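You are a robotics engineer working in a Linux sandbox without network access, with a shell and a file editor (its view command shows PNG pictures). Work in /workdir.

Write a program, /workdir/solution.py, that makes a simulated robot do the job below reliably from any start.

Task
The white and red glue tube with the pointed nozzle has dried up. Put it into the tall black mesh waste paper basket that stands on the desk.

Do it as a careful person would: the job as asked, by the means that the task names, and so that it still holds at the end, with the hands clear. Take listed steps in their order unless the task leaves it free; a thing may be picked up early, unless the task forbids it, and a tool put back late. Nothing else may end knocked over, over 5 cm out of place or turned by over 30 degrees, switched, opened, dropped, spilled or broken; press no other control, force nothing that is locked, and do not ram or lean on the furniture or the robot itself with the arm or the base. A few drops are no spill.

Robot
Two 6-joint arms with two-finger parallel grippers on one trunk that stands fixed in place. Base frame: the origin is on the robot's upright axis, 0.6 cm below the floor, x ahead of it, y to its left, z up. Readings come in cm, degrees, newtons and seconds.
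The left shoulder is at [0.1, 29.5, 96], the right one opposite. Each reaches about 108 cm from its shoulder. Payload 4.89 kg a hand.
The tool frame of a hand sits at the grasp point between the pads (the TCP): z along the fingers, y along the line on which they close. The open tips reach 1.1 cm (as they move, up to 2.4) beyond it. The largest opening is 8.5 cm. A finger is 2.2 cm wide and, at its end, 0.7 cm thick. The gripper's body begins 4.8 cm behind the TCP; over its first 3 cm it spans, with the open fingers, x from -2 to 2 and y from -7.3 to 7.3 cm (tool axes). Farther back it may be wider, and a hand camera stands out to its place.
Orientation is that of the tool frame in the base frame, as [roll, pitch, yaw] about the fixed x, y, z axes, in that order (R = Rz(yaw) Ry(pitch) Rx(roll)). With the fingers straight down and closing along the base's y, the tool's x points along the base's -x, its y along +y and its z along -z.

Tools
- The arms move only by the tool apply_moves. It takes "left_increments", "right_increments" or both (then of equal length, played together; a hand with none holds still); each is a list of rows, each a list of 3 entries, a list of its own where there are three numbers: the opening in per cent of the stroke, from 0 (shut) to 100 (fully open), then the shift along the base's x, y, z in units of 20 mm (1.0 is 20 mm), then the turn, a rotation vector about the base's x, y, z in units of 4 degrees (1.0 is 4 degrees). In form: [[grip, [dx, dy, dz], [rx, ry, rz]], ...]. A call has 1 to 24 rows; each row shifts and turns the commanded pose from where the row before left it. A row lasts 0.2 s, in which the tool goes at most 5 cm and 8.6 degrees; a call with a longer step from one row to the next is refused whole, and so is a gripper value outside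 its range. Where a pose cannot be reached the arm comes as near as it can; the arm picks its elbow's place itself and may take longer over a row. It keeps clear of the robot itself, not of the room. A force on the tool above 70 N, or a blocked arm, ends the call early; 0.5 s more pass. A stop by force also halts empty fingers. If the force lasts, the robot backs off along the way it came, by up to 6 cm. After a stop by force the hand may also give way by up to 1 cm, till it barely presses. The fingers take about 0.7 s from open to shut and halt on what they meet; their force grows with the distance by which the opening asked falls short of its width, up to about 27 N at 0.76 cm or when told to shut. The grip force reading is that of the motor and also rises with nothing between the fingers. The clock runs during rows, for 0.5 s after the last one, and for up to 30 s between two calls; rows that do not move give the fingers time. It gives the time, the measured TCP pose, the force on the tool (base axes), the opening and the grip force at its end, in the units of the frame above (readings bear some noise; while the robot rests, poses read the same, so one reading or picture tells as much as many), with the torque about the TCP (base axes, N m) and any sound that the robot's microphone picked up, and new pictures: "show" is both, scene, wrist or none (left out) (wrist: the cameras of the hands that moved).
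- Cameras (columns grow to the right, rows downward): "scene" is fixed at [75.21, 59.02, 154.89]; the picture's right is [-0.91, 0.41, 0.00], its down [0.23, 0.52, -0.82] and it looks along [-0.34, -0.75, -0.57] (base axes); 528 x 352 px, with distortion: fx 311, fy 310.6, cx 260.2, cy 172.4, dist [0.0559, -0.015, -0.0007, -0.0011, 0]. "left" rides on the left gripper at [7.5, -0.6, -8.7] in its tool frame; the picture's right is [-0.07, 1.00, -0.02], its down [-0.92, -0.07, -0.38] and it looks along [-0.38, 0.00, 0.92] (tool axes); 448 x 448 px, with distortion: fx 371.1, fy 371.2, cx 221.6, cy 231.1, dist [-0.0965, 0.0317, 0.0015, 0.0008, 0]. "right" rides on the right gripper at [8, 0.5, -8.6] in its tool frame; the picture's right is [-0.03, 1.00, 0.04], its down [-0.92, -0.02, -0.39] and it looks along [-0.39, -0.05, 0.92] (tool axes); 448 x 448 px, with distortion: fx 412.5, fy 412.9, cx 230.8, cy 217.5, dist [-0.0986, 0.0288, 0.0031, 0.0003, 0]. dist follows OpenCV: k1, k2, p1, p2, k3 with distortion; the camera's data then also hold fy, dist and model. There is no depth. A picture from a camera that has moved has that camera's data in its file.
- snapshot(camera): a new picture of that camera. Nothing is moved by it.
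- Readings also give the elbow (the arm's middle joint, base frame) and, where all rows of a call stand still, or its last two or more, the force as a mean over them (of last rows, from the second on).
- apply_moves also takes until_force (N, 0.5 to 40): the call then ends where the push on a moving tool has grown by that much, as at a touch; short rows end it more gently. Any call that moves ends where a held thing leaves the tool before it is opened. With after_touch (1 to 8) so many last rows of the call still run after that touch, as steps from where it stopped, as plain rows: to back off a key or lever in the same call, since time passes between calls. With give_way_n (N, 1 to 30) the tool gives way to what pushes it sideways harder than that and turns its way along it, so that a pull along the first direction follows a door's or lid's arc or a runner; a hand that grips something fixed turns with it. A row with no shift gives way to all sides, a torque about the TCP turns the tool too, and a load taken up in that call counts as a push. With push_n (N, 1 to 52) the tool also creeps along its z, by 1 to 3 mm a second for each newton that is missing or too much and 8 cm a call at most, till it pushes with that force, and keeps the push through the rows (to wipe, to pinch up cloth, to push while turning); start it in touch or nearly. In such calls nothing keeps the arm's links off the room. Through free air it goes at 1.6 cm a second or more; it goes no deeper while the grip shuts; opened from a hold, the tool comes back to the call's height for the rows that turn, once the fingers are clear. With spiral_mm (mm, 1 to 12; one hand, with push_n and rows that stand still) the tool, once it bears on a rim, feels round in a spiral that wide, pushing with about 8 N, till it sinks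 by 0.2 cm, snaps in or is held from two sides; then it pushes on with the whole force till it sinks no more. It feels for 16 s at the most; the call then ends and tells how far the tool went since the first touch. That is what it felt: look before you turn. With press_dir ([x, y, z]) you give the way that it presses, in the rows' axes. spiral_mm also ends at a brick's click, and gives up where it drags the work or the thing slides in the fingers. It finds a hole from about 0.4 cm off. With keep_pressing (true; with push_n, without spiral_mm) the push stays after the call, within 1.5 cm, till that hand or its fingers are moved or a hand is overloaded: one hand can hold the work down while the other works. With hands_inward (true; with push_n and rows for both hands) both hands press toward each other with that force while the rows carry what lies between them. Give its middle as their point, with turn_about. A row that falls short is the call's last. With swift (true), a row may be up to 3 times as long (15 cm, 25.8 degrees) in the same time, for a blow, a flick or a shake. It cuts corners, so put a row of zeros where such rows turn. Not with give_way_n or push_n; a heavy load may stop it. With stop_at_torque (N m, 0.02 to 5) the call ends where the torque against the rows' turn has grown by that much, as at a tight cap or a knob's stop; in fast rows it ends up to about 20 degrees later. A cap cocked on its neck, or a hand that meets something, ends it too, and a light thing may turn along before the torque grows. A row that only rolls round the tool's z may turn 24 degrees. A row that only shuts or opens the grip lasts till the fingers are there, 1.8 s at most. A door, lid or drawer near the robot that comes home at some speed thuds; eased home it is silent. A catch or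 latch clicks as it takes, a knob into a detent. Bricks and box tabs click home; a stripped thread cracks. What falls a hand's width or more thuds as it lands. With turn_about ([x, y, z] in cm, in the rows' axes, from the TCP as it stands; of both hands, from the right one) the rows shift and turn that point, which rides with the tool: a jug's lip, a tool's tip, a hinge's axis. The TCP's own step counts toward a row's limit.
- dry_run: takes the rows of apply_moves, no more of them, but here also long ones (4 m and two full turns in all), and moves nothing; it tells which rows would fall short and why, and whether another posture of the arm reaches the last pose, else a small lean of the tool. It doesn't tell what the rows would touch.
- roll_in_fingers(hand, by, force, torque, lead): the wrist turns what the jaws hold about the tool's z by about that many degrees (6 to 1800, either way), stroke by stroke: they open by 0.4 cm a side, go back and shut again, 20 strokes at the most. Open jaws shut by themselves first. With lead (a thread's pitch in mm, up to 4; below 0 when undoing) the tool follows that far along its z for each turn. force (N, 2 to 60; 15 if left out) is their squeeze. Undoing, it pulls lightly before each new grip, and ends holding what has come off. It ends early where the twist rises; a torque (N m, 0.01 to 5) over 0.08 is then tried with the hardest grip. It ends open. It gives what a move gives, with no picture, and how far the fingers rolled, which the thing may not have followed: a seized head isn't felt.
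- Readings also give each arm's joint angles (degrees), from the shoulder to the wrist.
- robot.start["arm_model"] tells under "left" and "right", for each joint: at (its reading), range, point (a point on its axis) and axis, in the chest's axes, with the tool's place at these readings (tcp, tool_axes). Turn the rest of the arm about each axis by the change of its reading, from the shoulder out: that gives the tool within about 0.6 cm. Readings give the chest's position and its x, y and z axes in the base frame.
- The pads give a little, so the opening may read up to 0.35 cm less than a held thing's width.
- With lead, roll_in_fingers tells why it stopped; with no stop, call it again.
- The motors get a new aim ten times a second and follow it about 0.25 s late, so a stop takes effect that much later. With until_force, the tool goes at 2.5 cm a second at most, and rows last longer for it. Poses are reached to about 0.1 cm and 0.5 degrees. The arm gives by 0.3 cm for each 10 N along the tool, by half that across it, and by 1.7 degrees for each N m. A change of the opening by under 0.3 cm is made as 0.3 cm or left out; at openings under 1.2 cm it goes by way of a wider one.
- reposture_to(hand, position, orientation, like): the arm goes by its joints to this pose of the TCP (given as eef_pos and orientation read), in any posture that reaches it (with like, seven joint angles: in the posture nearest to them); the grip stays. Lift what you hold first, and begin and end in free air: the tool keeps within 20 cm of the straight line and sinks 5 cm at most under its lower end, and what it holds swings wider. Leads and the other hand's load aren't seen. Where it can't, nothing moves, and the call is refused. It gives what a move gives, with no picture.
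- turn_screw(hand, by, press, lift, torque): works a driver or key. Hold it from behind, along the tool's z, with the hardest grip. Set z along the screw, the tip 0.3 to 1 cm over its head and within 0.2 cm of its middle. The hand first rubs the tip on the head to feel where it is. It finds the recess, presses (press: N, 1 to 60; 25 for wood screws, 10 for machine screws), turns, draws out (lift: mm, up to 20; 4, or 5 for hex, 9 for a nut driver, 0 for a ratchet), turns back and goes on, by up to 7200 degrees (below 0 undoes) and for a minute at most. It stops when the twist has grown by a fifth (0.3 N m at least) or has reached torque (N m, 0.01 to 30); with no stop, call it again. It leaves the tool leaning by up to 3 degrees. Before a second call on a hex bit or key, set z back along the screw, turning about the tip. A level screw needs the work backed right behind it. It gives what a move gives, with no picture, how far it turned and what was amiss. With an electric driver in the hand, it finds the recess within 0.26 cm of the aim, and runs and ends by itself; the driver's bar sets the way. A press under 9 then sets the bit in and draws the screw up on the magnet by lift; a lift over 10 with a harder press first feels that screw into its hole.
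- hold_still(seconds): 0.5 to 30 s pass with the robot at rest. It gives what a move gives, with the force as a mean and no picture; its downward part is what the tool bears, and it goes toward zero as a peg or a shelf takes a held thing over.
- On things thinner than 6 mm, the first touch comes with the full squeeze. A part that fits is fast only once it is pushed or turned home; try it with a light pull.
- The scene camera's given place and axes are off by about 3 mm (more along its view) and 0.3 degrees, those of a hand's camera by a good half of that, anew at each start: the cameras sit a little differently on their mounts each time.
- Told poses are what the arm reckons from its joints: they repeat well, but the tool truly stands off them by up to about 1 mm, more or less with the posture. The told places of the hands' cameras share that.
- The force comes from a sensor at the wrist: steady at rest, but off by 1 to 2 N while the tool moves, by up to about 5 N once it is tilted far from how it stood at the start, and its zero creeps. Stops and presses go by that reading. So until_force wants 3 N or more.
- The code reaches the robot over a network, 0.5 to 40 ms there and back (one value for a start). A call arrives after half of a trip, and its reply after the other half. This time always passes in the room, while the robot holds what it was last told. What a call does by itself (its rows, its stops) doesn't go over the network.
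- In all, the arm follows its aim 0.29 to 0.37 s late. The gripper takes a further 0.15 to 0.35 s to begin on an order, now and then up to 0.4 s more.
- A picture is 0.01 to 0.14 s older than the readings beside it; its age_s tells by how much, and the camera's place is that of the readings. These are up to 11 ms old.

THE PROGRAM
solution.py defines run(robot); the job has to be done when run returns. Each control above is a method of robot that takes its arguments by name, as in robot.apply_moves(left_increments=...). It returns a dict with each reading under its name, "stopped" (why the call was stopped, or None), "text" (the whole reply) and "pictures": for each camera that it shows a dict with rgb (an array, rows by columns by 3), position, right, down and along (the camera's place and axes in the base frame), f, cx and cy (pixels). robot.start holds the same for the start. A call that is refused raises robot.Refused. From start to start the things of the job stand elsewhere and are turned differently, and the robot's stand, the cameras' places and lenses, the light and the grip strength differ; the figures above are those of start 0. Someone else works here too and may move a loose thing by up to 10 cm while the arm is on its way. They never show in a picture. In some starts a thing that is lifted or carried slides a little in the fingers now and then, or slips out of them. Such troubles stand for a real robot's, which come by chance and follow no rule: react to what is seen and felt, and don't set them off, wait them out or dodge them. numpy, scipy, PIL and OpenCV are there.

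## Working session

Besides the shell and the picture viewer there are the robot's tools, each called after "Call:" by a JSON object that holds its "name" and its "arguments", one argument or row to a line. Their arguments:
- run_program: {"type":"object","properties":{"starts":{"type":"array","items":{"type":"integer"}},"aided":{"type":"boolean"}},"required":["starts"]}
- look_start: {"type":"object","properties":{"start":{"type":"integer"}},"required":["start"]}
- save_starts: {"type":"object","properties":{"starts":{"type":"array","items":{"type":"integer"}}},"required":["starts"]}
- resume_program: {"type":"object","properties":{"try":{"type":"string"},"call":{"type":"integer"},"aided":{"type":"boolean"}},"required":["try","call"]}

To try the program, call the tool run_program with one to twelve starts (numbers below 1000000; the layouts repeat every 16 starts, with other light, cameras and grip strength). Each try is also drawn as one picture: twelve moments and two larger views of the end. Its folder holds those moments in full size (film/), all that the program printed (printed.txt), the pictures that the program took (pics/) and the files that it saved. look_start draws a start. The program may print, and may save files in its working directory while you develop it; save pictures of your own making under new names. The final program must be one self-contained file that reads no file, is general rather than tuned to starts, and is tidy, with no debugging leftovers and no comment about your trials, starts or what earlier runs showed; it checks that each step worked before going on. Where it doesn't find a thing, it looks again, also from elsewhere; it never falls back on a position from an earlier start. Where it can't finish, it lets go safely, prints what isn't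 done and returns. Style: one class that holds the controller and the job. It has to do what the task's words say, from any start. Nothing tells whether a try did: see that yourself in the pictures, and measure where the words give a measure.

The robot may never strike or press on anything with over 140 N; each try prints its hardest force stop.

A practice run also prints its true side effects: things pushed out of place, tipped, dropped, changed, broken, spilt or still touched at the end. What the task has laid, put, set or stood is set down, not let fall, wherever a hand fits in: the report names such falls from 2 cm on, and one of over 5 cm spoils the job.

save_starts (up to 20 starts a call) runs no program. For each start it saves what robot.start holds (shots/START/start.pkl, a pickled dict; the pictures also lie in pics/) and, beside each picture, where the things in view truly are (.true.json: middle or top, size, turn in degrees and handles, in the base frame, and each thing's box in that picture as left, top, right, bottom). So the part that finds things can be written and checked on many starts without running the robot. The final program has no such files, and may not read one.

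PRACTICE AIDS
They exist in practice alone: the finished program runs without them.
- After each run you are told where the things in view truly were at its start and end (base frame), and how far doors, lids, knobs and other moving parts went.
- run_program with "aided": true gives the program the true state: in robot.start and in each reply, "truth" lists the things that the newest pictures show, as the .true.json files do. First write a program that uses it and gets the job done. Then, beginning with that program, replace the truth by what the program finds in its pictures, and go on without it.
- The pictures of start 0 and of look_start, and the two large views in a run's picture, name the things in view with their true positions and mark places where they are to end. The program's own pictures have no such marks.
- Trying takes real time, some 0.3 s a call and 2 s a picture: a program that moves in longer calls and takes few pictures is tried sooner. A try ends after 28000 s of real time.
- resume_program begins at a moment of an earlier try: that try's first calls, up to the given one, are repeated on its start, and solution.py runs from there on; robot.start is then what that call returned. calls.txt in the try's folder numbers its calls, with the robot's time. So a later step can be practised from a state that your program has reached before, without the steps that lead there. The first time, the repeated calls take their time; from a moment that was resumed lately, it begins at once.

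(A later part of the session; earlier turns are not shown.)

Call:
{"name": "run_program", "arguments": {
  "starts": [3208,3209,3210,3211,481612,725613,96014,568015,336007,872008,208010,644805]
}}

```text
start 3208: the program ran to its end; ended at 52 s after 29 calls; force stops 0; side effects: none; picture: runs/030_start3208/film.png
truly, at the start (base frame, cm): glue tube middle [52.9, 16.0, 77.4], turned -123.0 degrees; waste paper basket middle [54.4, -11.0, 91.8], turned 8.0 degrees
truly, at the end (base frame, cm): glue tube middle [53.8, -9.0, 77.8], turned -145.0 degrees; waste paper basket middle [54.4, -11.0, 91.8], turned 8.0 degrees; pink braided ring middle [63.8, 14.8, 77.0]; white charging lead middle [76.6, 9.7, 77.4]; battery tester middle [72.8, 32.7, 77.9], turned 92.0 degrees
truly, parts that move: red test button slides from 0 (shut) to 2 (open) mm: -0 at the start, -0 to -0 on the way, -0 at the end; pad minus key slides from 0 (shut) to 2 (open) mm: -0 at the start, -0 to -0 on the way, -0 at the end; pad star key slides from 0 (shut) to 2 (open) mm: -0 at the start, -0 to -0 on the way, -0 at the end; pad plus key slides from 0 (shut) to 2 (open) mm: -0 at the start, -0 to -0 on the way, -0 at the end; pad 9 key slides from 0 (shut) to 2 (open) mm: -0 at the start, -0 to -0 on the way, -0 at the end; pad slash key slides from 0 (shut) to 2 (open) mm: -0 at the start, -0 to -0 on the way, -0 at the end; pad 6 key slides from 0 (shut) to 2 (open) mm: -0 at the start, -0 to -0 on the way, -0 at the end; pad 8 key slides from 0 (shut) to 2 (open) mm: -0 at the start, -0 to -0 on the way, -0 at the end
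Done: the glue tube lies in the waste paper basket.

start 3209: the program ran to its end; ended at 51 s after 30 calls; force stops 0; side effects: none; picture: runs/030_start3209/film.png
truly, at the start (base frame, cm): glue tube middle [61.0, 10.7, 77.1], turned 5.0 degrees; waste paper basket middle [54.1, -23.1, 91.1], turned 68.0 degrees
truly, at the end (base frame, cm): glue tube middle [55.0, -21.6, 77.5], turned -129.0 degrees; waste paper basket middle [54.1, -23.1, 91.1], turned 68.0 degrees; pink braided ring middle [72.1, 6.2, 76.6]
truly, parts that move: red test button slides from 0 (shut) to 2 (open) mm: -0 at the start, -0 to -0 on the way, -0 at the end; pad minus key slides from 0 (shut) to 2 (open) mm: -0 at the start, -0 to -0 on the way, -0 at the end; pad star key slides from 0 (shut) to 2 (open) mm: -0 at the start, -0 to -0 on the way, -0 at the end; pad plus key slides from 0 (shut) to 2 (open) mm: -0 at the start, -0 to -0 on the way, -0 at the end; pad 9 key slides from 0 (shut) to 2 (open) mm: -0 at the start, -0 to -0 on the way, -0 at the end; pad slash key slides from 0 (shut) to 2 (open) mm: -0 at the start, -0 to -0 on the way, -0 at the end; pad 6 key slides from 0 (shut) to 2 (open) mm: -0 at the start, -0 to -0 on the way, -0 at the end; pad Enter key slides from 0 (shut) to 2 (open) mm: -0 at the start, -0 to -0 on the way, -0 at the end
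Done: the glue tube lies in the waste paper basket.

start 3210: the program ran to its end; ended at 49 s after 29 calls; force stops 0; side effects: none; picture: runs/030_start3210/film.png
truly, at the start (base frame, cm): glue tube middle [42.6, 11.7, 76.6], turned 2.0 degrees; waste paper basket middle [54.2, -14.7, 90.1], turned -99.0 degrees
truly, at the end (base frame, cm): glue tube middle [53.4, -14.0, 77.0], turned 47.0 degrees; waste paper basket middle [54.2, -14.7, 90.1], turned -99.0 degrees; pink braided ring middle [72.4, 12.1, 76.1]
truly, parts that move: red test button slides from 0 (shut) to 2 (open) mm: -0 at the start, -0 to -0 on the way, -0 at the end; pad minus key slides from 0 (shut) to 2 (open) mm: -0 at the start, -0 to -0 on the way, -0 at the end; Pause key slides from 0 (shut) to 2 (open) mm: -0 at the start, -0 to -0 on the way, -0 at the end; Scr key slides from 0 (shut) to 2 (open) mm: -0 at the start, -0 to -0 on the way, -0 at the end; Prt key slides from 0 (shut) to 2 (open) mm: -0 at the start, -0 to -0 on the way, -0 at the end; F12 key slides from 0 (shut) to 2 (open) mm: -0 at the start, -0 to -0 on the way, -0 at the end; pad slash key slides from 0 (shut) to 2 (open) mm: -0 at the start, -0 to -0 on the way, -0 at the end; pad star key slides from 0 (shut) to 2 (open) mm: -0 at the start, -0 to -0 on the way, -0 at the end
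Done: the glue tube lies in the waste paper basket.

start 3211: the program ran to its end; ended at 49 s after 29 calls; force stops 0; side effects: none; picture: runs/030_start3211/film.png
truly, at the start (base frame, cm): glue tube middle [50.5, 6.7, 77.7], turned -96.0 degrees; waste paper basket middle [52.4, -16.0, 91.8], turned -91.0 degrees
truly, at the end (base frame, cm): glue tube middle [51.0, -15.4, 78.1], turned 26.0 degrees; waste paper basket middle [52.4, -16.0, 91.8], turned -91.0 degrees; pink braided ring middle [70.5, 1.3, 77.2]
truly, parts that move: red test button slides from 0 (shut) to 2 (open) mm: -0 at the start, -0 to -0 on the way, -0 at the end; pad minus key slides from 0 (shut) to 2 (open) mm: -0 at the start, -0 to -0 on the way, -0 at the end; pad star key slides from 0 (shut) to 2 (open) mm: -0 at the start, -0 to -0 on the way, -0 at the end; pad plus key slides from 0 (shut) to 2 (open) mm: -0 at the start, -0 to -0 on the way, -0 at the end; pad 9 key slides from 0 (shut) to 2 (open) mm: -0 at the start, -0 to -0 on the way, -0 at the end; pad slash key slides from 0 (shut) to 2 (open) mm: -0 at the start, -0 to -0 on the way, -0 at the end; pad 6 key slides from 0 (shut) to 2 (open) mm: -0 at the start, -0 to -0 on the way, -0 at the end; pad 8 key slides from 0 (shut) to 2 (open) mm: -0 at the start, -0 to -0 on the way, -0 at the end
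Done: the glue tube lies in the waste paper basket.

start 481612: the program ran to its end; ended at 50 s after 29 calls; force stops 0; side effects: none; picture: runs/030_start481612/film.png
truly, at the start (base frame, cm): glue tube middle [53.1, 10.6, 76.5], turned -35.0 degrees; waste paper basket middle [52.1, -22.3, 91.0], turned -177.0 degrees
truly, at the end (base frame, cm): glue tube middle [50.6, -19.4, 76.9], turned 24.0 degrees; waste paper basket middle [52.0, -22.2, 91.0], turned -177.0 degrees; pink braided ring middle [66.1, 1.9, 76.1]
truly, parts that move: red test button slides from 0 (shut) to 2 (open) mm: -0 at the start, -0 to -0 on the way, -0 at the end; pad minus key slides from 0 (shut) to 2 (open) mm: -0 at the start, -0 to -0 on the way, -0 at the end; pad star key slides from 0 (shut) to 2 (open) mm: -0 at the start, -0 to -0 on the way, -0 at the end; pad plus key slides from 0 (shut) to 2 (open) mm: -0 at the start, -0 to -0 on the way, -0 at the end; pad 9 key slides from 0 (shut) to 2 (open) mm: -0 at the start, -0 to -0 on the way, -0 at the end; pad slash key slides from 0 (shut) to 2 (open) mm: -0 at the start, -0 to -0 on the way, -0 at the end; pad 6 key slides from 0 (shut) to 2 (open) mm: -0 at the start, -0 to -0 on the way, -0 at the end; pad 8 key slides from 0 (shut) to 2 (open) mm: -0 at the start, -0 to -0 on the way, -0 at the end
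Done: the glue tube lies in the waste paper basket.

start 725613: the program ran to its end; ended at 48 s after 30 calls; force stops 0; side effects: none; picture: runs/030_start725613/film.png
truly, at the start (base frame, cm): glue tube middle [41.5, 26.6, 76.1], turned 177.0 degrees; waste paper basket middle [49.2, -12.8, 89.2], turned -94.0 degrees
truly, at the end (base frame, cm): glue tube middle [46.3, -11.7, 76.5], turned 45.0 degrees; waste paper basket middle [49.2, -12.8, 89.2], turned -94.0 degrees; pink braided ring middle [66.1, 7.9, 75.7]; red test button middle [71.2, 28.2, 77.3], slid to -0.0 (shut 0.0, open 0.2)
truly, parts that move: red test button slides from 0 (shut) to 2 (open) mm: -0 at the start, -0 to -0 on the way, -0 at the end; Pause key slides from 0 (shut) to 2 (open) mm: -0 at the start, -0 to -0 on the way, -0 at the end; pad minus key slides from 0 (shut) to 2 (open) mm: -0 at the start, -0 to -0 on the way, -0 at the end; pad star key slides from 0 (shut) to 2 (open) mm: -0 at the start, -0 to -0 on the way, -0 at the end; Scr key slides from 0 (shut) to 2 (open) mm: -0 at the start, -0 to -0 on the way, -0 at the end; pad slash key slides from 0 (shut) to 2 (open) mm: -0 at the start, -0 to -0 on the way, -0 at the end; Num key slides from 0 (shut) to 2 (open) mm: -0 at the start, -0 to -0 on the way, -0 at the end; Prt key slides from 0 (shut) to 2 (open) mm: -0 at the start, -0 to -0 on the way, -0 at the end
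Done: the glue tube lies in the waste paper basket.

start 96014: the program ran to its end; ended at 52 s after 30 calls; force stops 0; side effects: none; picture: runs/030_start96014/film.png
truly, at the start (base frame, cm): glue tube middle [41.7, 28.2, 76.8], turned 97.0 degrees; waste paper basket middle [51.4, -23.9, 90.6], turned -177.0 degrees
truly, at the end (base frame, cm): glue tube middle [49.1, -22.7, 77.2], turned 40.0 degrees; waste paper basket middle [51.4, -23.9, 90.6], turned -177.0 degrees; pink braided ring middle [64.7, -1.8, 76.3]; red test button middle [72.1, 17.7, 77.9], slid to -0.0 (shut 0.0, open 0.2)
truly, parts that move: red test button slides from 0 (shut) to 2 (open) mm: -0 at the start, -0 to -0 on the way, -0 at the end; Pause key slides from 0 (shut) to 2 (open) mm: -0 at the start, -0 to -0 on the way, -0 at the end; Scr key slides from 0 (shut) to 2 (open) mm: -0 at the start, -0 to -0 on the way, -0 at the end; pad star key slides from 0 (shut) to 2 (open) mm: -0 at the start, -0 to -0 on the way, -0 at the end; pad slash key slides from 0 (shut) to 2 (open) mm: -0 at the start, -0 to -0 on the way, -0 at the end; pad minus key slides from 0 (shut) to 2 (open) mm: -0 at the start, -0 to -0 on the way, -0 at the end; Prt key slides from 0 (shut) to 2 (open) mm: -0 at the start, -0 to -0 on the way, -0 at the end; Num key slides from 0 (shut) to 2 (open) mm: -0 at the start, -0 to -0 on the way, -0 at the end
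Done: the glue tube lies in the waste paper basket.

start 568015: the program ran to its end; ended at 51 s after 29 calls; force stops 0; side effects: none; picture: runs/030_start568015/film.png
truly, at the start (base frame, cm): glue tube middle [49.7, 0.2, 76.1], turned -96.0 degrees; waste paper basket middle [54.1, -24.8, 90.5], turned 176.0 degrees
truly, at the end (base frame, cm): glue tube middle [52.5, -24.1, 76.5], turned 25.0 degrees; waste paper basket middle [54.1, -24.8, 90.5], turned 176.0 degrees; pink braided ring middle [68.9, -2.8, 75.7]
truly, parts that move: red test button slides from 0 (shut) to 2 (open) mm: -0 at the start, -0 to -0 on the way, -0 at the end; pad minus key slides from 0 (shut) to 2 (open) mm: -0 at the start, -0 to -0 on the way, -0 at the end; pad star key slides from 0 (shut) to 2 (open) mm: -0 at the start, -0 to -0 on the way, -0 at the end; pad plus key slides from 0 (shut) to 2 (open) mm: -0 at the start, -0 to -0 on the way, -0 at the end; pad slash key slides from 0 (shut) to 2 (open) mm: -0 at the start, -0 to -0 on the way, -0 at the end; pad 9 key slides from 0 (shut) to 2 (open) mm: -0 at the start, -0 to -0 on the way, -0 at the end; Pause key slides from 0 (shut) to 2 (open) mm: -0 at the start, -0 to -0 on the way, -0 at the end; Num key slides from 0 (shut) to 2 (open) mm: -0 at the start, -0 to -0 on the way, -0 at the end
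Done: the glue tube lies in the waste paper basket.

start 336007: the program ran to its end; ended at 52 s after 30 calls; force stops 0; side effects: none; picture: runs/030_start336007/film.png
truly, at the start (base frame, cm): glue tube middle [41.5, 22.9, 77.2], turned -128.0 degrees; waste paper basket middle [49.1, -5.5, 90.2], turned 164.0 degrees
truly, at the end (base frame, cm): glue tube middle [48.1, -3.7, 77.6], turned 64.0 degrees; waste paper basket middle [49.1, -5.5, 90.2], turned 164.0 degrees; pink braided ring middle [65.8, 15.9, 76.8]
truly, parts that move: red test button slides from 0 (shut) to 2 (open) mm: -0 at the start, -0 to -0 on the way, -0 at the end; pad minus key slides from 0 (shut) to 2 (open) mm: -0 at the start, -0 to -0 on the way, -0 at the end; pad star key slides from 0 (shut) to 2 (open) mm: -0 at the start, -0 to -0 on the way, -0 at the end; pad plus key slides from 0 (shut) to 2 (open) mm: -0 at the start, -0 to -0 on the way, -0 at the end; Pause key slides from 0 (shut) to 2 (open) mm: -0 at the start, -0 to -0 on the way, -0 at the end; Scr key slides from 0 (shut) to 2 (open) mm: -0 at the start, -0 to -0 on the way, -0 at the end; pad slash key slides from 0 (shut) to 2 (open) mm: -0 at the start, -0 to -0 on the way, -0 at the end; Num key slides from 0 (shut) to 2 (open) mm: -0 at the start, -0 to -0 on the way, -0 at the end
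Done: the glue tube lies in the waste paper basket.

start 872008: the program ran to its end; ended at 51 s after 29 calls; force stops 0; side effects: none; picture: runs/030_start872008/film.png
truly, at the start (base frame, cm): glue tube middle [52.9, 15.9, 77.4], turned -123.0 degrees; waste paper basket middle [54.4, -11.0, 91.8], turned 8.0 degrees
truly, at the end (base frame, cm): glue tube middle [51.4, -9.6, 77.8], turned 35.0 degrees; waste paper basket middle [54.4, -11.0, 91.8], turned 8.0 degrees; pink braided ring middle [63.8, 14.8, 77.0]; white charging lead middle [76.6, 9.7, 77.4]
truly, parts that move: red test button slides from 0 (shut) to 2 (open) mm: -0 at the start, -0 to -0 on the way, -0 at the end; pad minus key slides from 0 (shut) to 2 (open) mm: -0 at the start, -0 to -0 on the way, -0 at the end; pad star key slides from 0 (shut) to 2 (open) mm: -0 at the start, -0 to -0 on the way, -0 at the end; pad plus key slides from 0 (shut) to 2 (open) mm: -0 at the start, -0 to -0 on the way, -0 at the end; pad 9 key slides from 0 (shut) to 2 (open) mm: -0 at the start, -0 to -0 on the way, -0 at the end; pad slash key slides from 0 (shut) to 2 (open) mm: -0 at the start, -0 to -0 on the way, -0 at the end; pad 6 key slides from 0 (shut) to 2 (open) mm: -0 at the start, -0 to -0 on the way, -0 at the end; pad 8 key slides from 0 (shut) to 2 (open) mm: -0 at the start, -0 to -0 on the way, -0 at the end
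Done: the glue tube lies in the waste paper basket.

start 208010: the program ran to its end; ended at 50 s after 30 calls; force stops 0; side effects: none; picture: runs/030_start208010/film.png
truly, at the start (base frame, cm): glue tube middle [44.1, 11.2, 76.6], turned -14.0 degrees; waste paper basket middle [54.2, -14.7, 90.1], turned -99.0 degrees
truly, at the end (base frame, cm): glue tube middle [49.9, -13.5, 77.0], turned 48.0 degrees; waste paper basket middle [54.2, -14.7, 90.1], turned -99.0 degrees; pink braided ring middle [72.4, 12.1, 76.1]
truly, parts that move: red test button slides from 0 (shut) to 2 (open) mm: -0 at the start, -0 to -0 on the way, -0 at the end; pad minus key slides from 0 (shut) to 2 (open) mm: -0 at the start, -0 to -0 on the way, -0 at the end; pad star key slides from 0 (shut) to 2 (open) mm: -0 at the start, -0 to -0 on the way, -0 at the end; Pause key slides from 0 (shut) to 2 (open) mm: -0 at the start, -0 to -0 on the way, -0 at the end; Scr key slides from 0 (shut) to 2 (open) mm: -0 at the start, -0 to -0 on the way, -0 at the end; Prt key slides from 0 (shut) to 2 (open) mm: -0 at the start, -0 to -0 on the way, -0 at the end; pad slash key slides from 0 (shut) to 2 (open) mm: -0 at the start, -0 to -0 on the way, -0 at the end; Num key slides from 0 (shut) to 2 (open) mm: -0 at the start, -0 to -0 on the way, -0 at the end
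Done: the glue tube lies in the waste paper basket.

start 644805: the program ran to its end; ended at 47 s after 29 calls; force stops 0; side effects: none; picture: runs/030_start644805/film.png
truly, at the start (base frame, cm): glue tube middle [39.6, 13.4, 77.6], turned 19.0 degrees; waste paper basket middle [52.1, -16.5, 90.9], turned -77.0 degrees
truly, at the end (base frame, cm): glue tube middle [49.8, -14.8, 78.0], turned 57.0 degrees; waste paper basket middle [52.1, -16.4, 90.9], turned -77.0 degrees; pink braided ring middle [67.5, 2.9, 77.2]
truly, parts that move: red test button slides from 0 (shut) to 2 (open) mm: -0 at the start, -0 to -0 on the way, -0 at the end; Pause key slides from 0 (shut) to 2 (open) mm: -0 at the start, -0 to -0 on the way, -0 at the end; pad minus key slides from 0 (shut) to 2 (open) mm: -0 at the start, -0 to -0 on the way, -0 at the end; pad star key slides from 0 (shut) to 2 (open) mm: -0 at the start, -0 to -0 on the way, -0 at the end; pad slash key slides from 0 (shut) to 2 (open) mm: -0 at the start, -0 to -0 on the way, -0 at the end; Scr key slides from 0 (shut) to 2 (open) mm: -0 at the start, -0 to -0 on the way, -0 at the end; Num key slides from 0 (shut) to 2 (open) mm: -0 at the start, -0 to -0 on the way, -0 at the end; Prt key slides from 0 (shut) to 2 (open) mm: -0 at the start, -0 to -0 on the way, -0 at the end
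Done: the glue tube lies in the waste paper basket.
```

```bash
cd /workdir && md5sum solution.py dev/core_v3.py && wc -l solution.py && ls runs | tail -26 && ls runs/030_start568015 && cat runs/030_start568015/printed.txt
```

```text
ac3a0d7512b133981735236ed889a3de  solution.py
ac3a0d7512b133981735236ed889a3de  dev/core_v3.py
749 solution.py
028_start456
028_start458
029_start3200
029_start3201
029_start3202
029_start3203
029_start3204
029_start3205
029_start3206
029_start3207
029_start3212
029_start3213
029_start3214
029_start3215
030_start208010
030_start3208
030_start3209
030_start3210
030_start3211
030_start336007
030_start481612
030_start568015
030_start644805
030_start725613
030_start872008
030_start96014
calls.txt
film
film.png
pics
printed.txt
solution.py
Done: the glue tube lies in the waste paper basket.
```

View /workdir/runs/030_start568015/film.png

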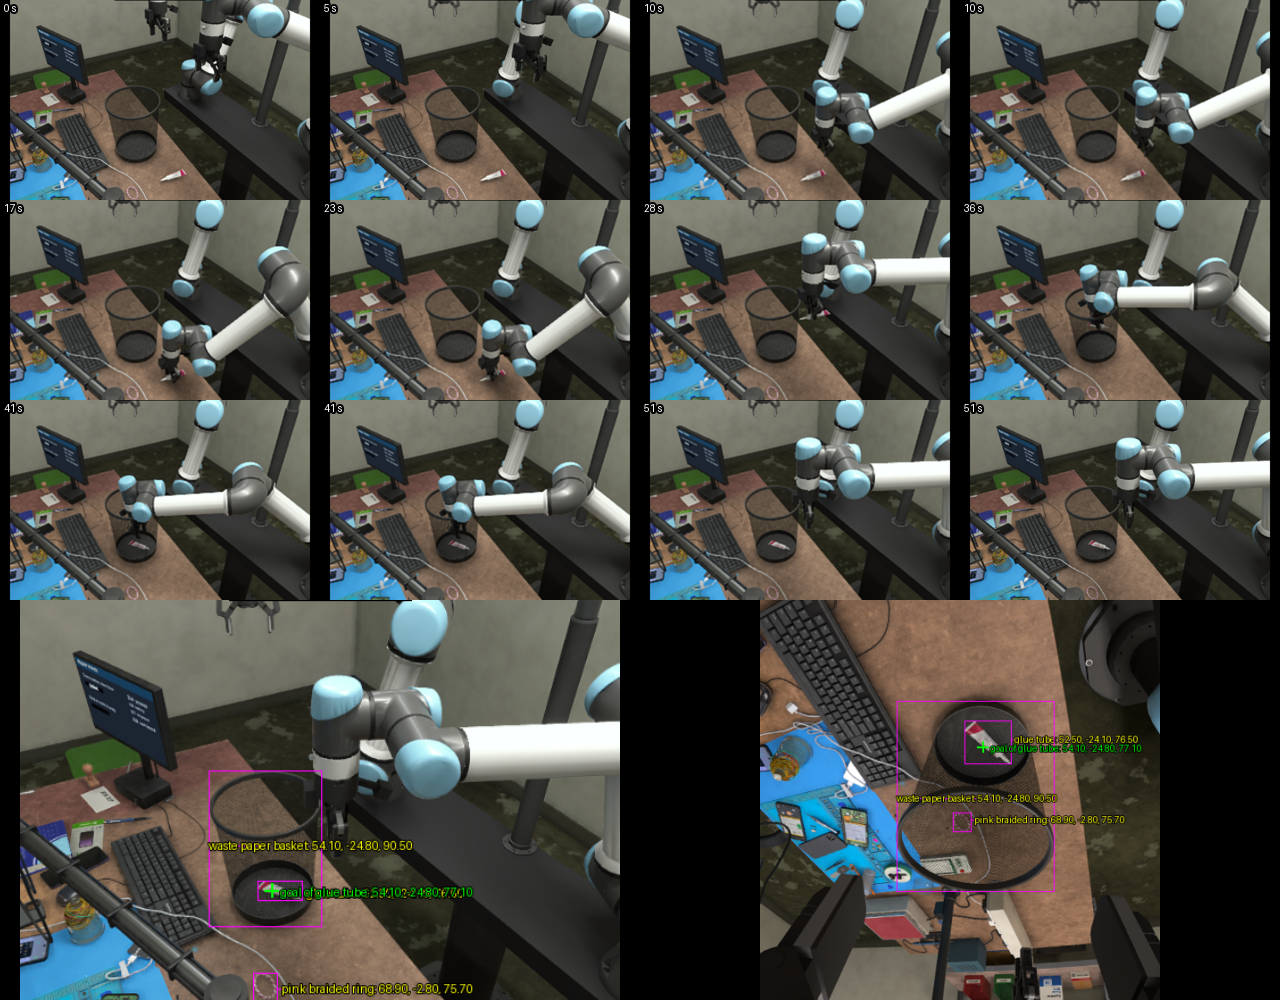

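```bash
cd /workdir && sed -n 1,420p solution.py
```

```text
"""Put the glue tube into the mesh waste paper basket. Lengths are in cm, angles in degrees."""
import contextlib
import itertools
from types import SimpleNamespace

import cv2
import numpy as np
from scipy import ndimage
from scipy.spatial.transform import Rotation

UP = np.array([0.0, 0.0, 1.0])
SIDE = {"left": 1, "right": -1}
USUAL_DESK = 76.0           # where the search for the desk's height begins

# The tube's shape at size 1, along its axis from the flat end to the nozzle's tip.
TUBE_ALONG = np.array([-6.3, 2.8, 3.3, 4.5, 6.15])
TUBE_HALF_WIDTH = np.array([1.62, 1.08, 0.55, 0.5, 0.2])
TUBE_AXIS_HEIGHT, TUBE_AXIS_SLOPE = 0.72, 0.12
TUBE_BAND, TUBE_BAND_END = -5.3, -3.8
TUBE_GRASP = 1.2
TUBE_CERTAIN, TUBE_LIKELY, TUBE_POSSIBLE = 0.85, 0.74, 0.55     # scores of a sighting

# The basket's shape; its place, radius and height are measured.
RIM_HALF_WIDTH, RIM_HALF_HEIGHT = 0.35, 0.65
RIM_DROP = 1.1              # from the basket's top to the middle of the rim's dark band
FOOT_RATIO, FOOT_HEIGHT, FLOOR_THICKNESS, WALL_FLARE = 0.78, 2.5, 0.5, 0.1

# Balls (x, y, z, radius) in the tool frame that cover the hand without its camera.
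HAND_BALLS = np.array([
    [0, 2.4, 1, 1.3], [0, -2.4, 1, 1.3], [0, 2.8, -1, 1.5], [0, -2.8, -1, 1.5],
    [0, 4, -3, 2], [0, -4, -3, 2], [0, 4.5, -6, 2.4], [0, -4.5, -6, 2.4],
    [0, 0, -7, 3], [0, 0, -11, 4.2], [0, 0, -14, 4.4], [0, 0, -17, 4.8], [0, 0, -20.5, 5],
    [-4, 1, -10, 2.3], [-4, -1, -10, 2.3]])
CAMERA_RADIUS, WRIST_RADIUS, FOREARM_RADIUS = 2.4, 5.4, 6.0
MARGIN = 1.3                # kept between the arm and the basket
OVER_RIM = 8.0              # at which the TCP crosses the basket's rim

STROKE, FINGER_HALF_WIDTH = 8.53, 1.1
OPENING = 4.7               # for going round the tube and for letting it go
TIP_REACH = 2.12            # of the finger tips beyond the TCP at that opening
EASE = 0.3                  # off the desk, since the tips reach farther as they shut
SQUEEZES = 0.35, 0.7, 1.05  # how far under the tube's width the jaws are sent, step by step
TOUCH_FORCE, HOLD_FORCE, FIRM_FORCE = 5.0, 4.0, 18.0
ROW_CM, ROW_DEGREES, ROW_SECONDS, MAX_ROWS = 2.0, 4.0, 0.2, 24
FAST, CARRY, SLOW, CREEP = 20.0, 12.0, 5.0, 2.0     # cm a second
WATCH_DISTANCE = 31.0
ATTEMPTS = 8


class GlueTubeJob:
    """One hand takes the tube and lowers it into the basket; the other hand's camera watches.

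    A pose is (position, axes), a tube is (x, y, angle of the nozzle, size) and a basket is
    (x, y, height of the rim, radius of the rim).
    """

    def __init__(self, robot):
        self.robot = robot
        self.state = robot.start
        self.hand, self.watcher = "left", "right"
        self.opening = {hand: self.state[f"{hand}_finger_gap"] for hand in SIDE}
        self.arms = {hand: self.measure_arm(hand) for hand in SIDE}
        self.desk = USUAL_DESK
        self.basket = None
        self.load = None        # balls that cover the held tube, in the tool frame
        self.taken_at = None    # the pose in which it was gripped

    # ---------------------------------------------------------------- the job

    def run(self):
        try:
            self.do_job()
            print("Done: the glue tube lies in the waste paper basket.")
        except (RuntimeError, self.robot.Refused) as trouble:
            print(f"Not done: the glue tube is not known to be in the basket ({trouble}).")
            with contextlib.suppress(RuntimeError, self.robot.Refused):
                self.clear_hand()

    def do_job(self):
        self.measure_basket(self.locate_basket())
        for attempt in itertools.count():
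            tube = self.locate_tube(may_be_inside=attempt > 0)
            if self.in_basket(tube):
                self.travel(self.beside_basket())
                return
            if attempt == ATTEMPTS:
                raise RuntimeError("it could not be brought there")
            self.choose_hand(tube)
            if self.plan_grasp(tube) is None:
                self.drag_clear(tube)
            elif self.pick_up(tube):
                self.deliver()
            self.clear_hand()

    def locate_basket(self):
        """Find the basket, from other places if need be, and return the watcher's view."""
        cameras = (self.watcher, self.hand, "scene")
        views = [self.make_view(self.state["pictures"][camera]) for camera in cameras]
        homes = {hand: self.pose(hand) for hand in SIDE}
        shifts = [(0, 12), (12, 0), (-8, 6), (8, 25)]
        while (basket := self.find_basket(views)) is None:
            if not shifts:
                raise RuntimeError("the basket was not found")
            ahead, outward = shifts.pop(0)
            for hand, (position, axes) in homes.items():
                self.move((position + [ahead, outward * SIDE[hand], 4], axes), hand=hand)
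            views = self.look(*cameras)
        self.basket = basket
        return views[0]

    def measure_basket(self, earlier):
        """Measure the basket from two places of the watcher, and the desk's height at its foot."""
        for distance in (WATCH_DISTANCE, 12) * 3:
            self.park(self.watcher, distance)
            views = self.look(self.watcher) + [earlier]
            basket = self.find_basket(views)
            if basket is not None and all(self.basket_match([v], basket) > 0.45 for v in views):
                self.basket = basket
                self.desk = self.fit_desk(views[:1] + self.look(self.hand, "scene"))
                if distance != WATCH_DISTANCE:
                    self.park(self.watcher)
                return
            earlier = views[0]
            basket = self.find_basket([earlier] + self.look("scene"))
            if basket is not None:
                self.basket = basket
        raise RuntimeError("the basket could not be measured")

    def basket_moved(self):
        """Look whether the basket still stands where it stood, and follow it if not."""
        before = self.basket[:2]
        for farther in (0, 4, -4, 8):
            views = self.look(self.watcher)
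            basket = self.fit_basket(views, self.basket, sized=True)
            if self.basket_match(views, basket) > 0.5:
                self.basket = basket
                return np.linalg.norm(basket[:2] - before) > 0.6
            basket = self.find_basket(views + self.look("scene", self.hand))
            if basket is not None:
                self.basket = np.r_[basket[:2], self.basket[2:]]
            self.park(self.watcher, WATCH_DISTANCE + farther)
        raise RuntimeError("the basket was lost from sight")

    def locate_tube(self, may_be_inside):
        """Find the tube on the desk or in the basket, from other places if need be."""
        lookouts = [(-6, 28), (-10, 8), (-14, 42), (0, 18), (-3, 2)]
        while True:
            sightings = []
            for camera in (self.hand, "scene", self.watcher):
                score, tube = self.find_tube(*self.look(camera))
                inside = may_be_inside and score > TUBE_POSSIBLE and self.in_basket(tube)
                if inside or score > TUBE_CERTAIN:
                    return tube
                sightings.append((score, tube))
            score, tube = max(sightings, key=lambda sighting: sighting[0])
            if score > TUBE_LIKELY:
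                return tube
            if not lookouts:
                raise RuntimeError("the tube was not found")
            lookout = self.beside_basket(*lookouts.pop(0))
            if self.clearance(lookout) >= MARGIN:
                self.approach(lookout, FAST)

    def choose_hand(self, tube):
        """Work with the hand on whose side of the basket the tube lies, and open it."""
        if (tube[1] - self.basket[1]) * SIDE[self.hand] < 0:
            self.travel(self.beside_basket())
            self.park(self.hand)
            self.hand, self.watcher = self.watcher, self.hand
        self.let_go()

    def in_basket(self, tube):
        return np.linalg.norm(tube[:2] - self.basket[:2]) < FOOT_RATIO * self.basket[3] - 1

    def drag_clear(self, tube):
        """Draw a tube that lies close along the basket away from it, under the shut fingers."""
        spot = self.tube_points(tube[None], 0, 0)[0, 0]
        yaw = np.degrees(np.arctan2(tube[1] - self.basket[1], tube[0] - self.basket[0]))
        axes, outward = self.tool_axes(yaw, 30), self.heading(yaw)
        position = spot + UP - axes @ [FINGER_HALF_WIDTH, 0, TIP_REACH]
        if self.clearance((position, axes)) < -MARGIN:
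            raise RuntimeError("the hand has no room where the tube lies")
        self.grip(0)
        if self.approach(self.raised((position, axes), position[2] + 3), CARRY):
            self.move((position - 2 * UP, axes), CREEP, until_force=TOUCH_FORCE)
            self.move((self.pose()[0] + 7 * outward, axes), CREEP, push_n=TOUCH_FORCE)
            self.rise_to(self.desk + 9, SLOW)

    def pick_up(self, tube):
        """Come down over the tube in stages, looking anew at each; False if things have moved."""
        grasp = self.plan_grasp(tube)
        for height, speed, tolerance in ((14, FAST, 3.0), (5, CARRY, 1.2)):
            if not self.approach(self.plan_look(tube, grasp, height), speed):
                return False
            tube = self.follow_tube(tube, tolerance)
            if tube is None or (grasp := self.plan_grasp(tube)) is None:
                return False
        return self.feel_and_grip(tube, grasp)

    def feel_and_grip(self, tube, grasp):
        """Touch the desk on both sides of the tube, ease off it and grip without crushing."""
        position, axes = grasp
        if not self.travel((position + 4 * UP, axes), SLOW):
            return False
        self.move((position - 2 * UP, axes), CREEP, until_force=TOUCH_FORCE)
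        higher = self.pose()[0][2] - position[2]
        if abs(higher) > 1.5:
            self.desk += higher / 2     # by half, as a finger may have met the tube instead
            return False
        self.taken_at = (position + (higher + EASE) * UP, axes)
        self.move(self.taken_at, SLOW)
        for squeeze in SQUEEZES:
            self.grip(2 * tube[3] * self.half_width(TUBE_GRASP) - squeeze)
            if self.state[f"{self.hand}_finger_force"] > FIRM_FORCE:
                break
        self.load = self.tube_balls(tube, (position + EASE * UP, axes))
        return self.holding()

    def deliver(self):
        """Carry the tube over the basket and put it in; it ends early if the tube is lost."""
        self.approach(self.raised(self.taken_at, self.desk + 7), SLOW)
        for _ in range(ATTEMPTS):
            if self.holding() and self.approach(self.plan_entry(), CARRY):
                self.lower_and_release()

    def lower_and_release(self):
        """Go in as deep as the wrist can above the rim, open, and come out the same way."""
        entry = self.pose()
        release = self.plan_release(entry)
        nearly, = self.between(entry, release, [0.8])
        if self.move(nearly, CARRY):
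            self.move(release, CREEP, until_force=TOUCH_FORCE)
            self.let_go()
        if not self.move(entry, CARRY):
            raise RuntimeError("the hand was stopped on its way out of the basket")

    def clear_hand(self):
        """Set a tube that is still held back on the desk, open the hand and lift it."""
        if self.holding():
            self.travel(self.raised(self.taken_at, self.desk + 9), CARRY)
            self.move(self.taken_at, CREEP, until_force=TOUCH_FORCE)
        self.let_go()
        self.rise_to(self.desk + 30)

    # ---------------------------------------------------------------- planning

    def plan_grasp(self, tube):
        """The pose with the tips on the desk astride the tube; None if the hand has no room."""
        spot = self.tube_points(tube[None], TUBE_GRASP, 0)[0, 0]
        options = []
        for flip, skew, pitch, roll in itertools.product(
                (0, 180), (0, -15, 15, -30, 30), range(-30, 31, 10), (0, -6, 6, -12, 12)):
            yaw = tube[2] + flip + skew
            cost = abs(skew) + abs(pitch) + 2 * abs(roll) + 2 * self.heading(yaw)[0]
            options.append((cost, yaw, pitch, roll))
        choices = (self.tool_axes(*angles) for _, *angles in sorted(options))
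        for axes in choices:
            height = self.desk + abs(axes[2]) @ [FINGER_HALF_WIDTH, OPENING / 2, TIP_REACH]
            position = spot + axes[:, 2] * (height - spot[2]) / axes[2, 2]
            above = position + 35 * self.way_up(position)
            if self.way_is_clear([(position, axes), (above, axes)]):
                return position, axes
        return None

    def plan_look(self, tube, grasp, height):
        """A pose that high over the grasp, shifted so that the hand's camera faces the tube."""
        arm = self.arms[self.hand]
        position, axes = above = self.raised(grasp, grasp[0][2] + height)
        eye, sight = position + axes @ arm.eye, axes @ arm.sight
        faced = eye + sight * (self.desk - eye[2]) / sight[2]
        lengthwise = axes[:, 0] * [1, 1, 0]
        aimed = (position + lengthwise * ((tube[:2] - faced[:2]) @ lengthwise[:2]), axes)
        return aimed if self.way_is_clear([above, aimed], 3 * MARGIN) else above

    def plan_entry(self):
        """The pose over the basket's middle, leaning outward only as far as the reach demands."""
        for pitch in range(0, 46, 5):
            axes = self.release_axes(pitch)
            pose = (self.basket[:3] + OVER_RIM * UP - axes[:, 0] * [1, 1, 0], axes)
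            if self.clearance(pose) >= MARGIN:
                return pose
        raise RuntimeError("the basket is out of reach")

    def plan_release(self, entry):
        """The pose in the basket that brings the tube lowest and has a clear way from the entry."""
        yaw = self.yaw_to_arm(self.basket[:3])
        options = []
        for pitch in range(-25, 46, 5):
            axes = self.release_axes(pitch)
            hang = np.min(self.load[:, :3] @ axes[2] - self.load[:, 3])
            for offset, depth in itertools.product(range(-4, 7), np.arange(2, 22, 0.5)):
                position = self.basket[:3] + offset * self.heading(yaw) - depth * UP
                fall = position[2] + hang - self.desk - FLOOR_THICKNESS
                if fall > -0.5:
                    options.append((fall + 0.2 * abs(offset), (position, axes)))
        for _, pose in sorted(options, key=lambda option: option[0]):
            if self.way_is_clear([pose, entry]):
                return pose
        raise RuntimeError("the hand does not fit into the basket")

    def release_axes(self, pitch):
        """The wrist leaning toward the arm by pitch, twisted to turn the flat end away from it."""
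        axes = self.tool_axes(self.yaw_to_arm(self.basket[:3]), pitch)
        flat_end, camera_side = self.load[0], self.pose()[1][:, 0]
        twist = np.copysign(160, camera_side @ axes[:, 1]) if flat_end[0] > 0 else 0
        return axes @ Rotation.from_euler("z", twist, degrees=True).as_matrix()

    def beside_basket(self, ahead=0, outward=27):
        position = self.basket[:3] + [ahead, outward * SIDE[self.hand], OVER_RIM]
        return position, self.tool_axes(self.yaw_to_arm(position))

    def way_up(self, position):
        """The shift for each cm of height: straight up, but slanting away beside the basket."""
        away = (position - self.basket[:3]) * [1, 1, 0]
        distance = np.linalg.norm(away)
        beside = 0.8 * self.basket[3] < distance < self.basket[3] + 12
        return UP + 0.12 * away / distance if beside else UP

    def measure_arm(self, hand):
        """The arm's dimensions from its model, and the balls that cover its hand and camera."""
        model, camera = self.state["arm_model"][hand], self.state["pictures"][hand]
        base, shoulder, _, elbow, forearm, wrist, _ = np.array(model["point"])
        across, tool = np.array(model["axis"][1]), np.array(model["axis"][6])
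        tcp = np.array(model["tcp"])
        hub = tcp + tool * ((wrist - tcp) @ tool)
        position, axes = self.pose(hand)
        eye, sight = (camera["position"] - position) @ axes, camera["along"] @ axes
        return SimpleNamespace(
            base=base + self.state["chest position"],
            upper=np.linalg.norm(np.cross(elbow - shoulder, across)),
            lower=np.linalg.norm(forearm - elbow),
            hub_back=np.linalg.norm(hub - tcp), hub_link=np.linalg.norm(hub - wrist),
            hub_side=(hub - base) @ across, forearm_side=(forearm - wrist) @ across,
            twist_limit=model["range"][6][1], eye=eye, sight=sight,
            balls=np.vstack([HAND_BALLS, [*(eye - 1.4 * sight), CAMERA_RADIUS]]))

    def yaw_to_arm(self, hub):
        """The direction from the wrist's hub back along the arm."""
        arm = self.arms[self.hand]
        x, y, _ = hub - arm.base
        aside = np.clip(arm.hub_side / np.hypot(x, y), -1, 1)
        return 180 + np.degrees(np.arctan2(y, x) - np.arcsin(aside))

    def arm_balls(self, pose):
        """Balls that cover the wrist and forearm, and how far the arm is from its limits."""
        arm, (position, axes) = self.arms[self.hand], pose
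        hub = position - arm.hub_back * axes[:, 2]
        across = self.heading(self.yaw_to_arm(hub) - 90)
        link = np.cross(across, axes[:, 2])
        link /= np.linalg.norm(link)
        wrist = hub + arm.hub_link * link
        span = wrist - arm.hub_side * across - arm.base
        length = np.linalg.norm(span)
        cos = np.clip((length + (arm.lower ** 2 - arm.upper ** 2) / length) / arm.lower / 2, -1, 1)
        to_elbow = (np.sqrt(1 - cos ** 2) * np.cross(span, across) - cos * span) / length
        forearm = wrist + arm.forearm_side * across
        links = ((hub, wrist, WRIST_RADIUS, 5), (wrist, forearm, WRIST_RADIUS, 6),
                 (forearm, forearm + arm.lower * to_elbow, FOREARM_RADIUS, 14))
        balls = np.vstack([np.linspace([*a, radius], [*b, radius], n) for a, b, radius, n in links])
        twist = np.degrees(np.arccos(np.clip(link @ axes[:, 0], -1, 1)))
        return balls, min(5 * (arm.upper + arm.lower - length - 1), arm.twist_limit - twist - 6)

    def clearance(self, pose):
        """The least room that arm, hand and load have, to the basket's wall or the arm's limits."""
        arm, slack = self.arm_balls(pose)
        hand = self.arms[self.hand].balls
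        if self.load is not None:
            hand = np.vstack([hand, self.load])
        centres = np.vstack([pose[0] + hand[:, :3] @ pose[1].T, arm[:, :3]])
        x, y, top, radius = self.basket
        foot = np.array([FOOT_RATIO * radius, self.desk])
        wall = np.array([radius, top]) - RIM_HALF_WIDTH - foot
        points = np.column_stack([np.hypot(centres[:, 0] - x, centres[:, 1] - y), centres[:, 2]])
        nearest = foot + np.clip((points - foot) @ wall / (wall @ wall), 0, 1)[:, None] * wall
        gaps = np.linalg.norm(points - nearest, axis=1) - np.r_[hand[:, 3], arm[:, 3]]
        return min(gaps.min() - RIM_HALF_WIDTH, slack)

    def way_is_clear(self, poses, margin=MARGIN):
        for start, goal in zip(poses, poses[1:]):
            if self.clearance(start) < margin:
                return False
            shares = np.linspace(0, 1, self.count_steps(start, goal, 1.5, 6) + 1)[1:]
            if any(self.clearance(pose) < margin for pose in self.between(start, goal, shares)):
                return False
        return True

    def tube_balls(self, tube, pose):
        along = np.array([-6, -6, -3.5, -3.5, -1, 2, 4, 5.8])
        across = np.array([-1.3, 1.3, -0.8, 0.8, 0, 0, 0, 0])
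        radii = [0.4, 0.4, 0.7, 0.7, 1.1, 1.1, 0.6, 0.4]
        centres = self.tube_points(tube[None], along, across)[0]
        return np.column_stack([(centres - pose[0]) @ pose[1], radii])

    # ---------------------------------------------------------------- motion

    def pose(self, hand=None):
        hand = hand or self.hand
        turn = Rotation.from_euler("xyz", self.state[f"{hand}_orientation"], degrees=True)
        return np.array(self.state[f"{hand}_eef_pos"], float), turn.as_matrix()

    def send(self, hand, steps, **options):
        """Play (shift, turn) steps as rows; False if the robot stopped early."""
        grip = float(np.clip(100 * self.opening[hand] / STROKE, 0, 100))
        rows = [[grip, (shift / ROW_CM).tolist(),
                 (turn.as_rotvec(degrees=True) / ROW_DEGREES).tolist()] for shift, turn in steps]
        for first in range(0, len(rows), MAX_ROWS):
            part = {f"{hand}_increments": rows[first:first + MAX_ROWS]}
            self.state = self.robot.apply_moves(**part, **options)
            if self.state["stopped"]:
                return False
        return True

    def move(self, goal, speed=FAST, hand=None, **options):
        """Go straight to a pose with a soft start and end; True if the hand got there."""
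        hand = hand or self.hand
        start = self.pose(hand)
        count = self.count_steps(start, goal, speed * ROW_SECONDS, 8)
        poses = self.between(start, goal, np.clip(np.arange(-0.5, count + 2) / count, 0, 1))
        steps = [(after[0] - before[0], Rotation.from_matrix(after[1] @ before[1].T))
                 for before, after in zip(poses, poses[1:])]
```

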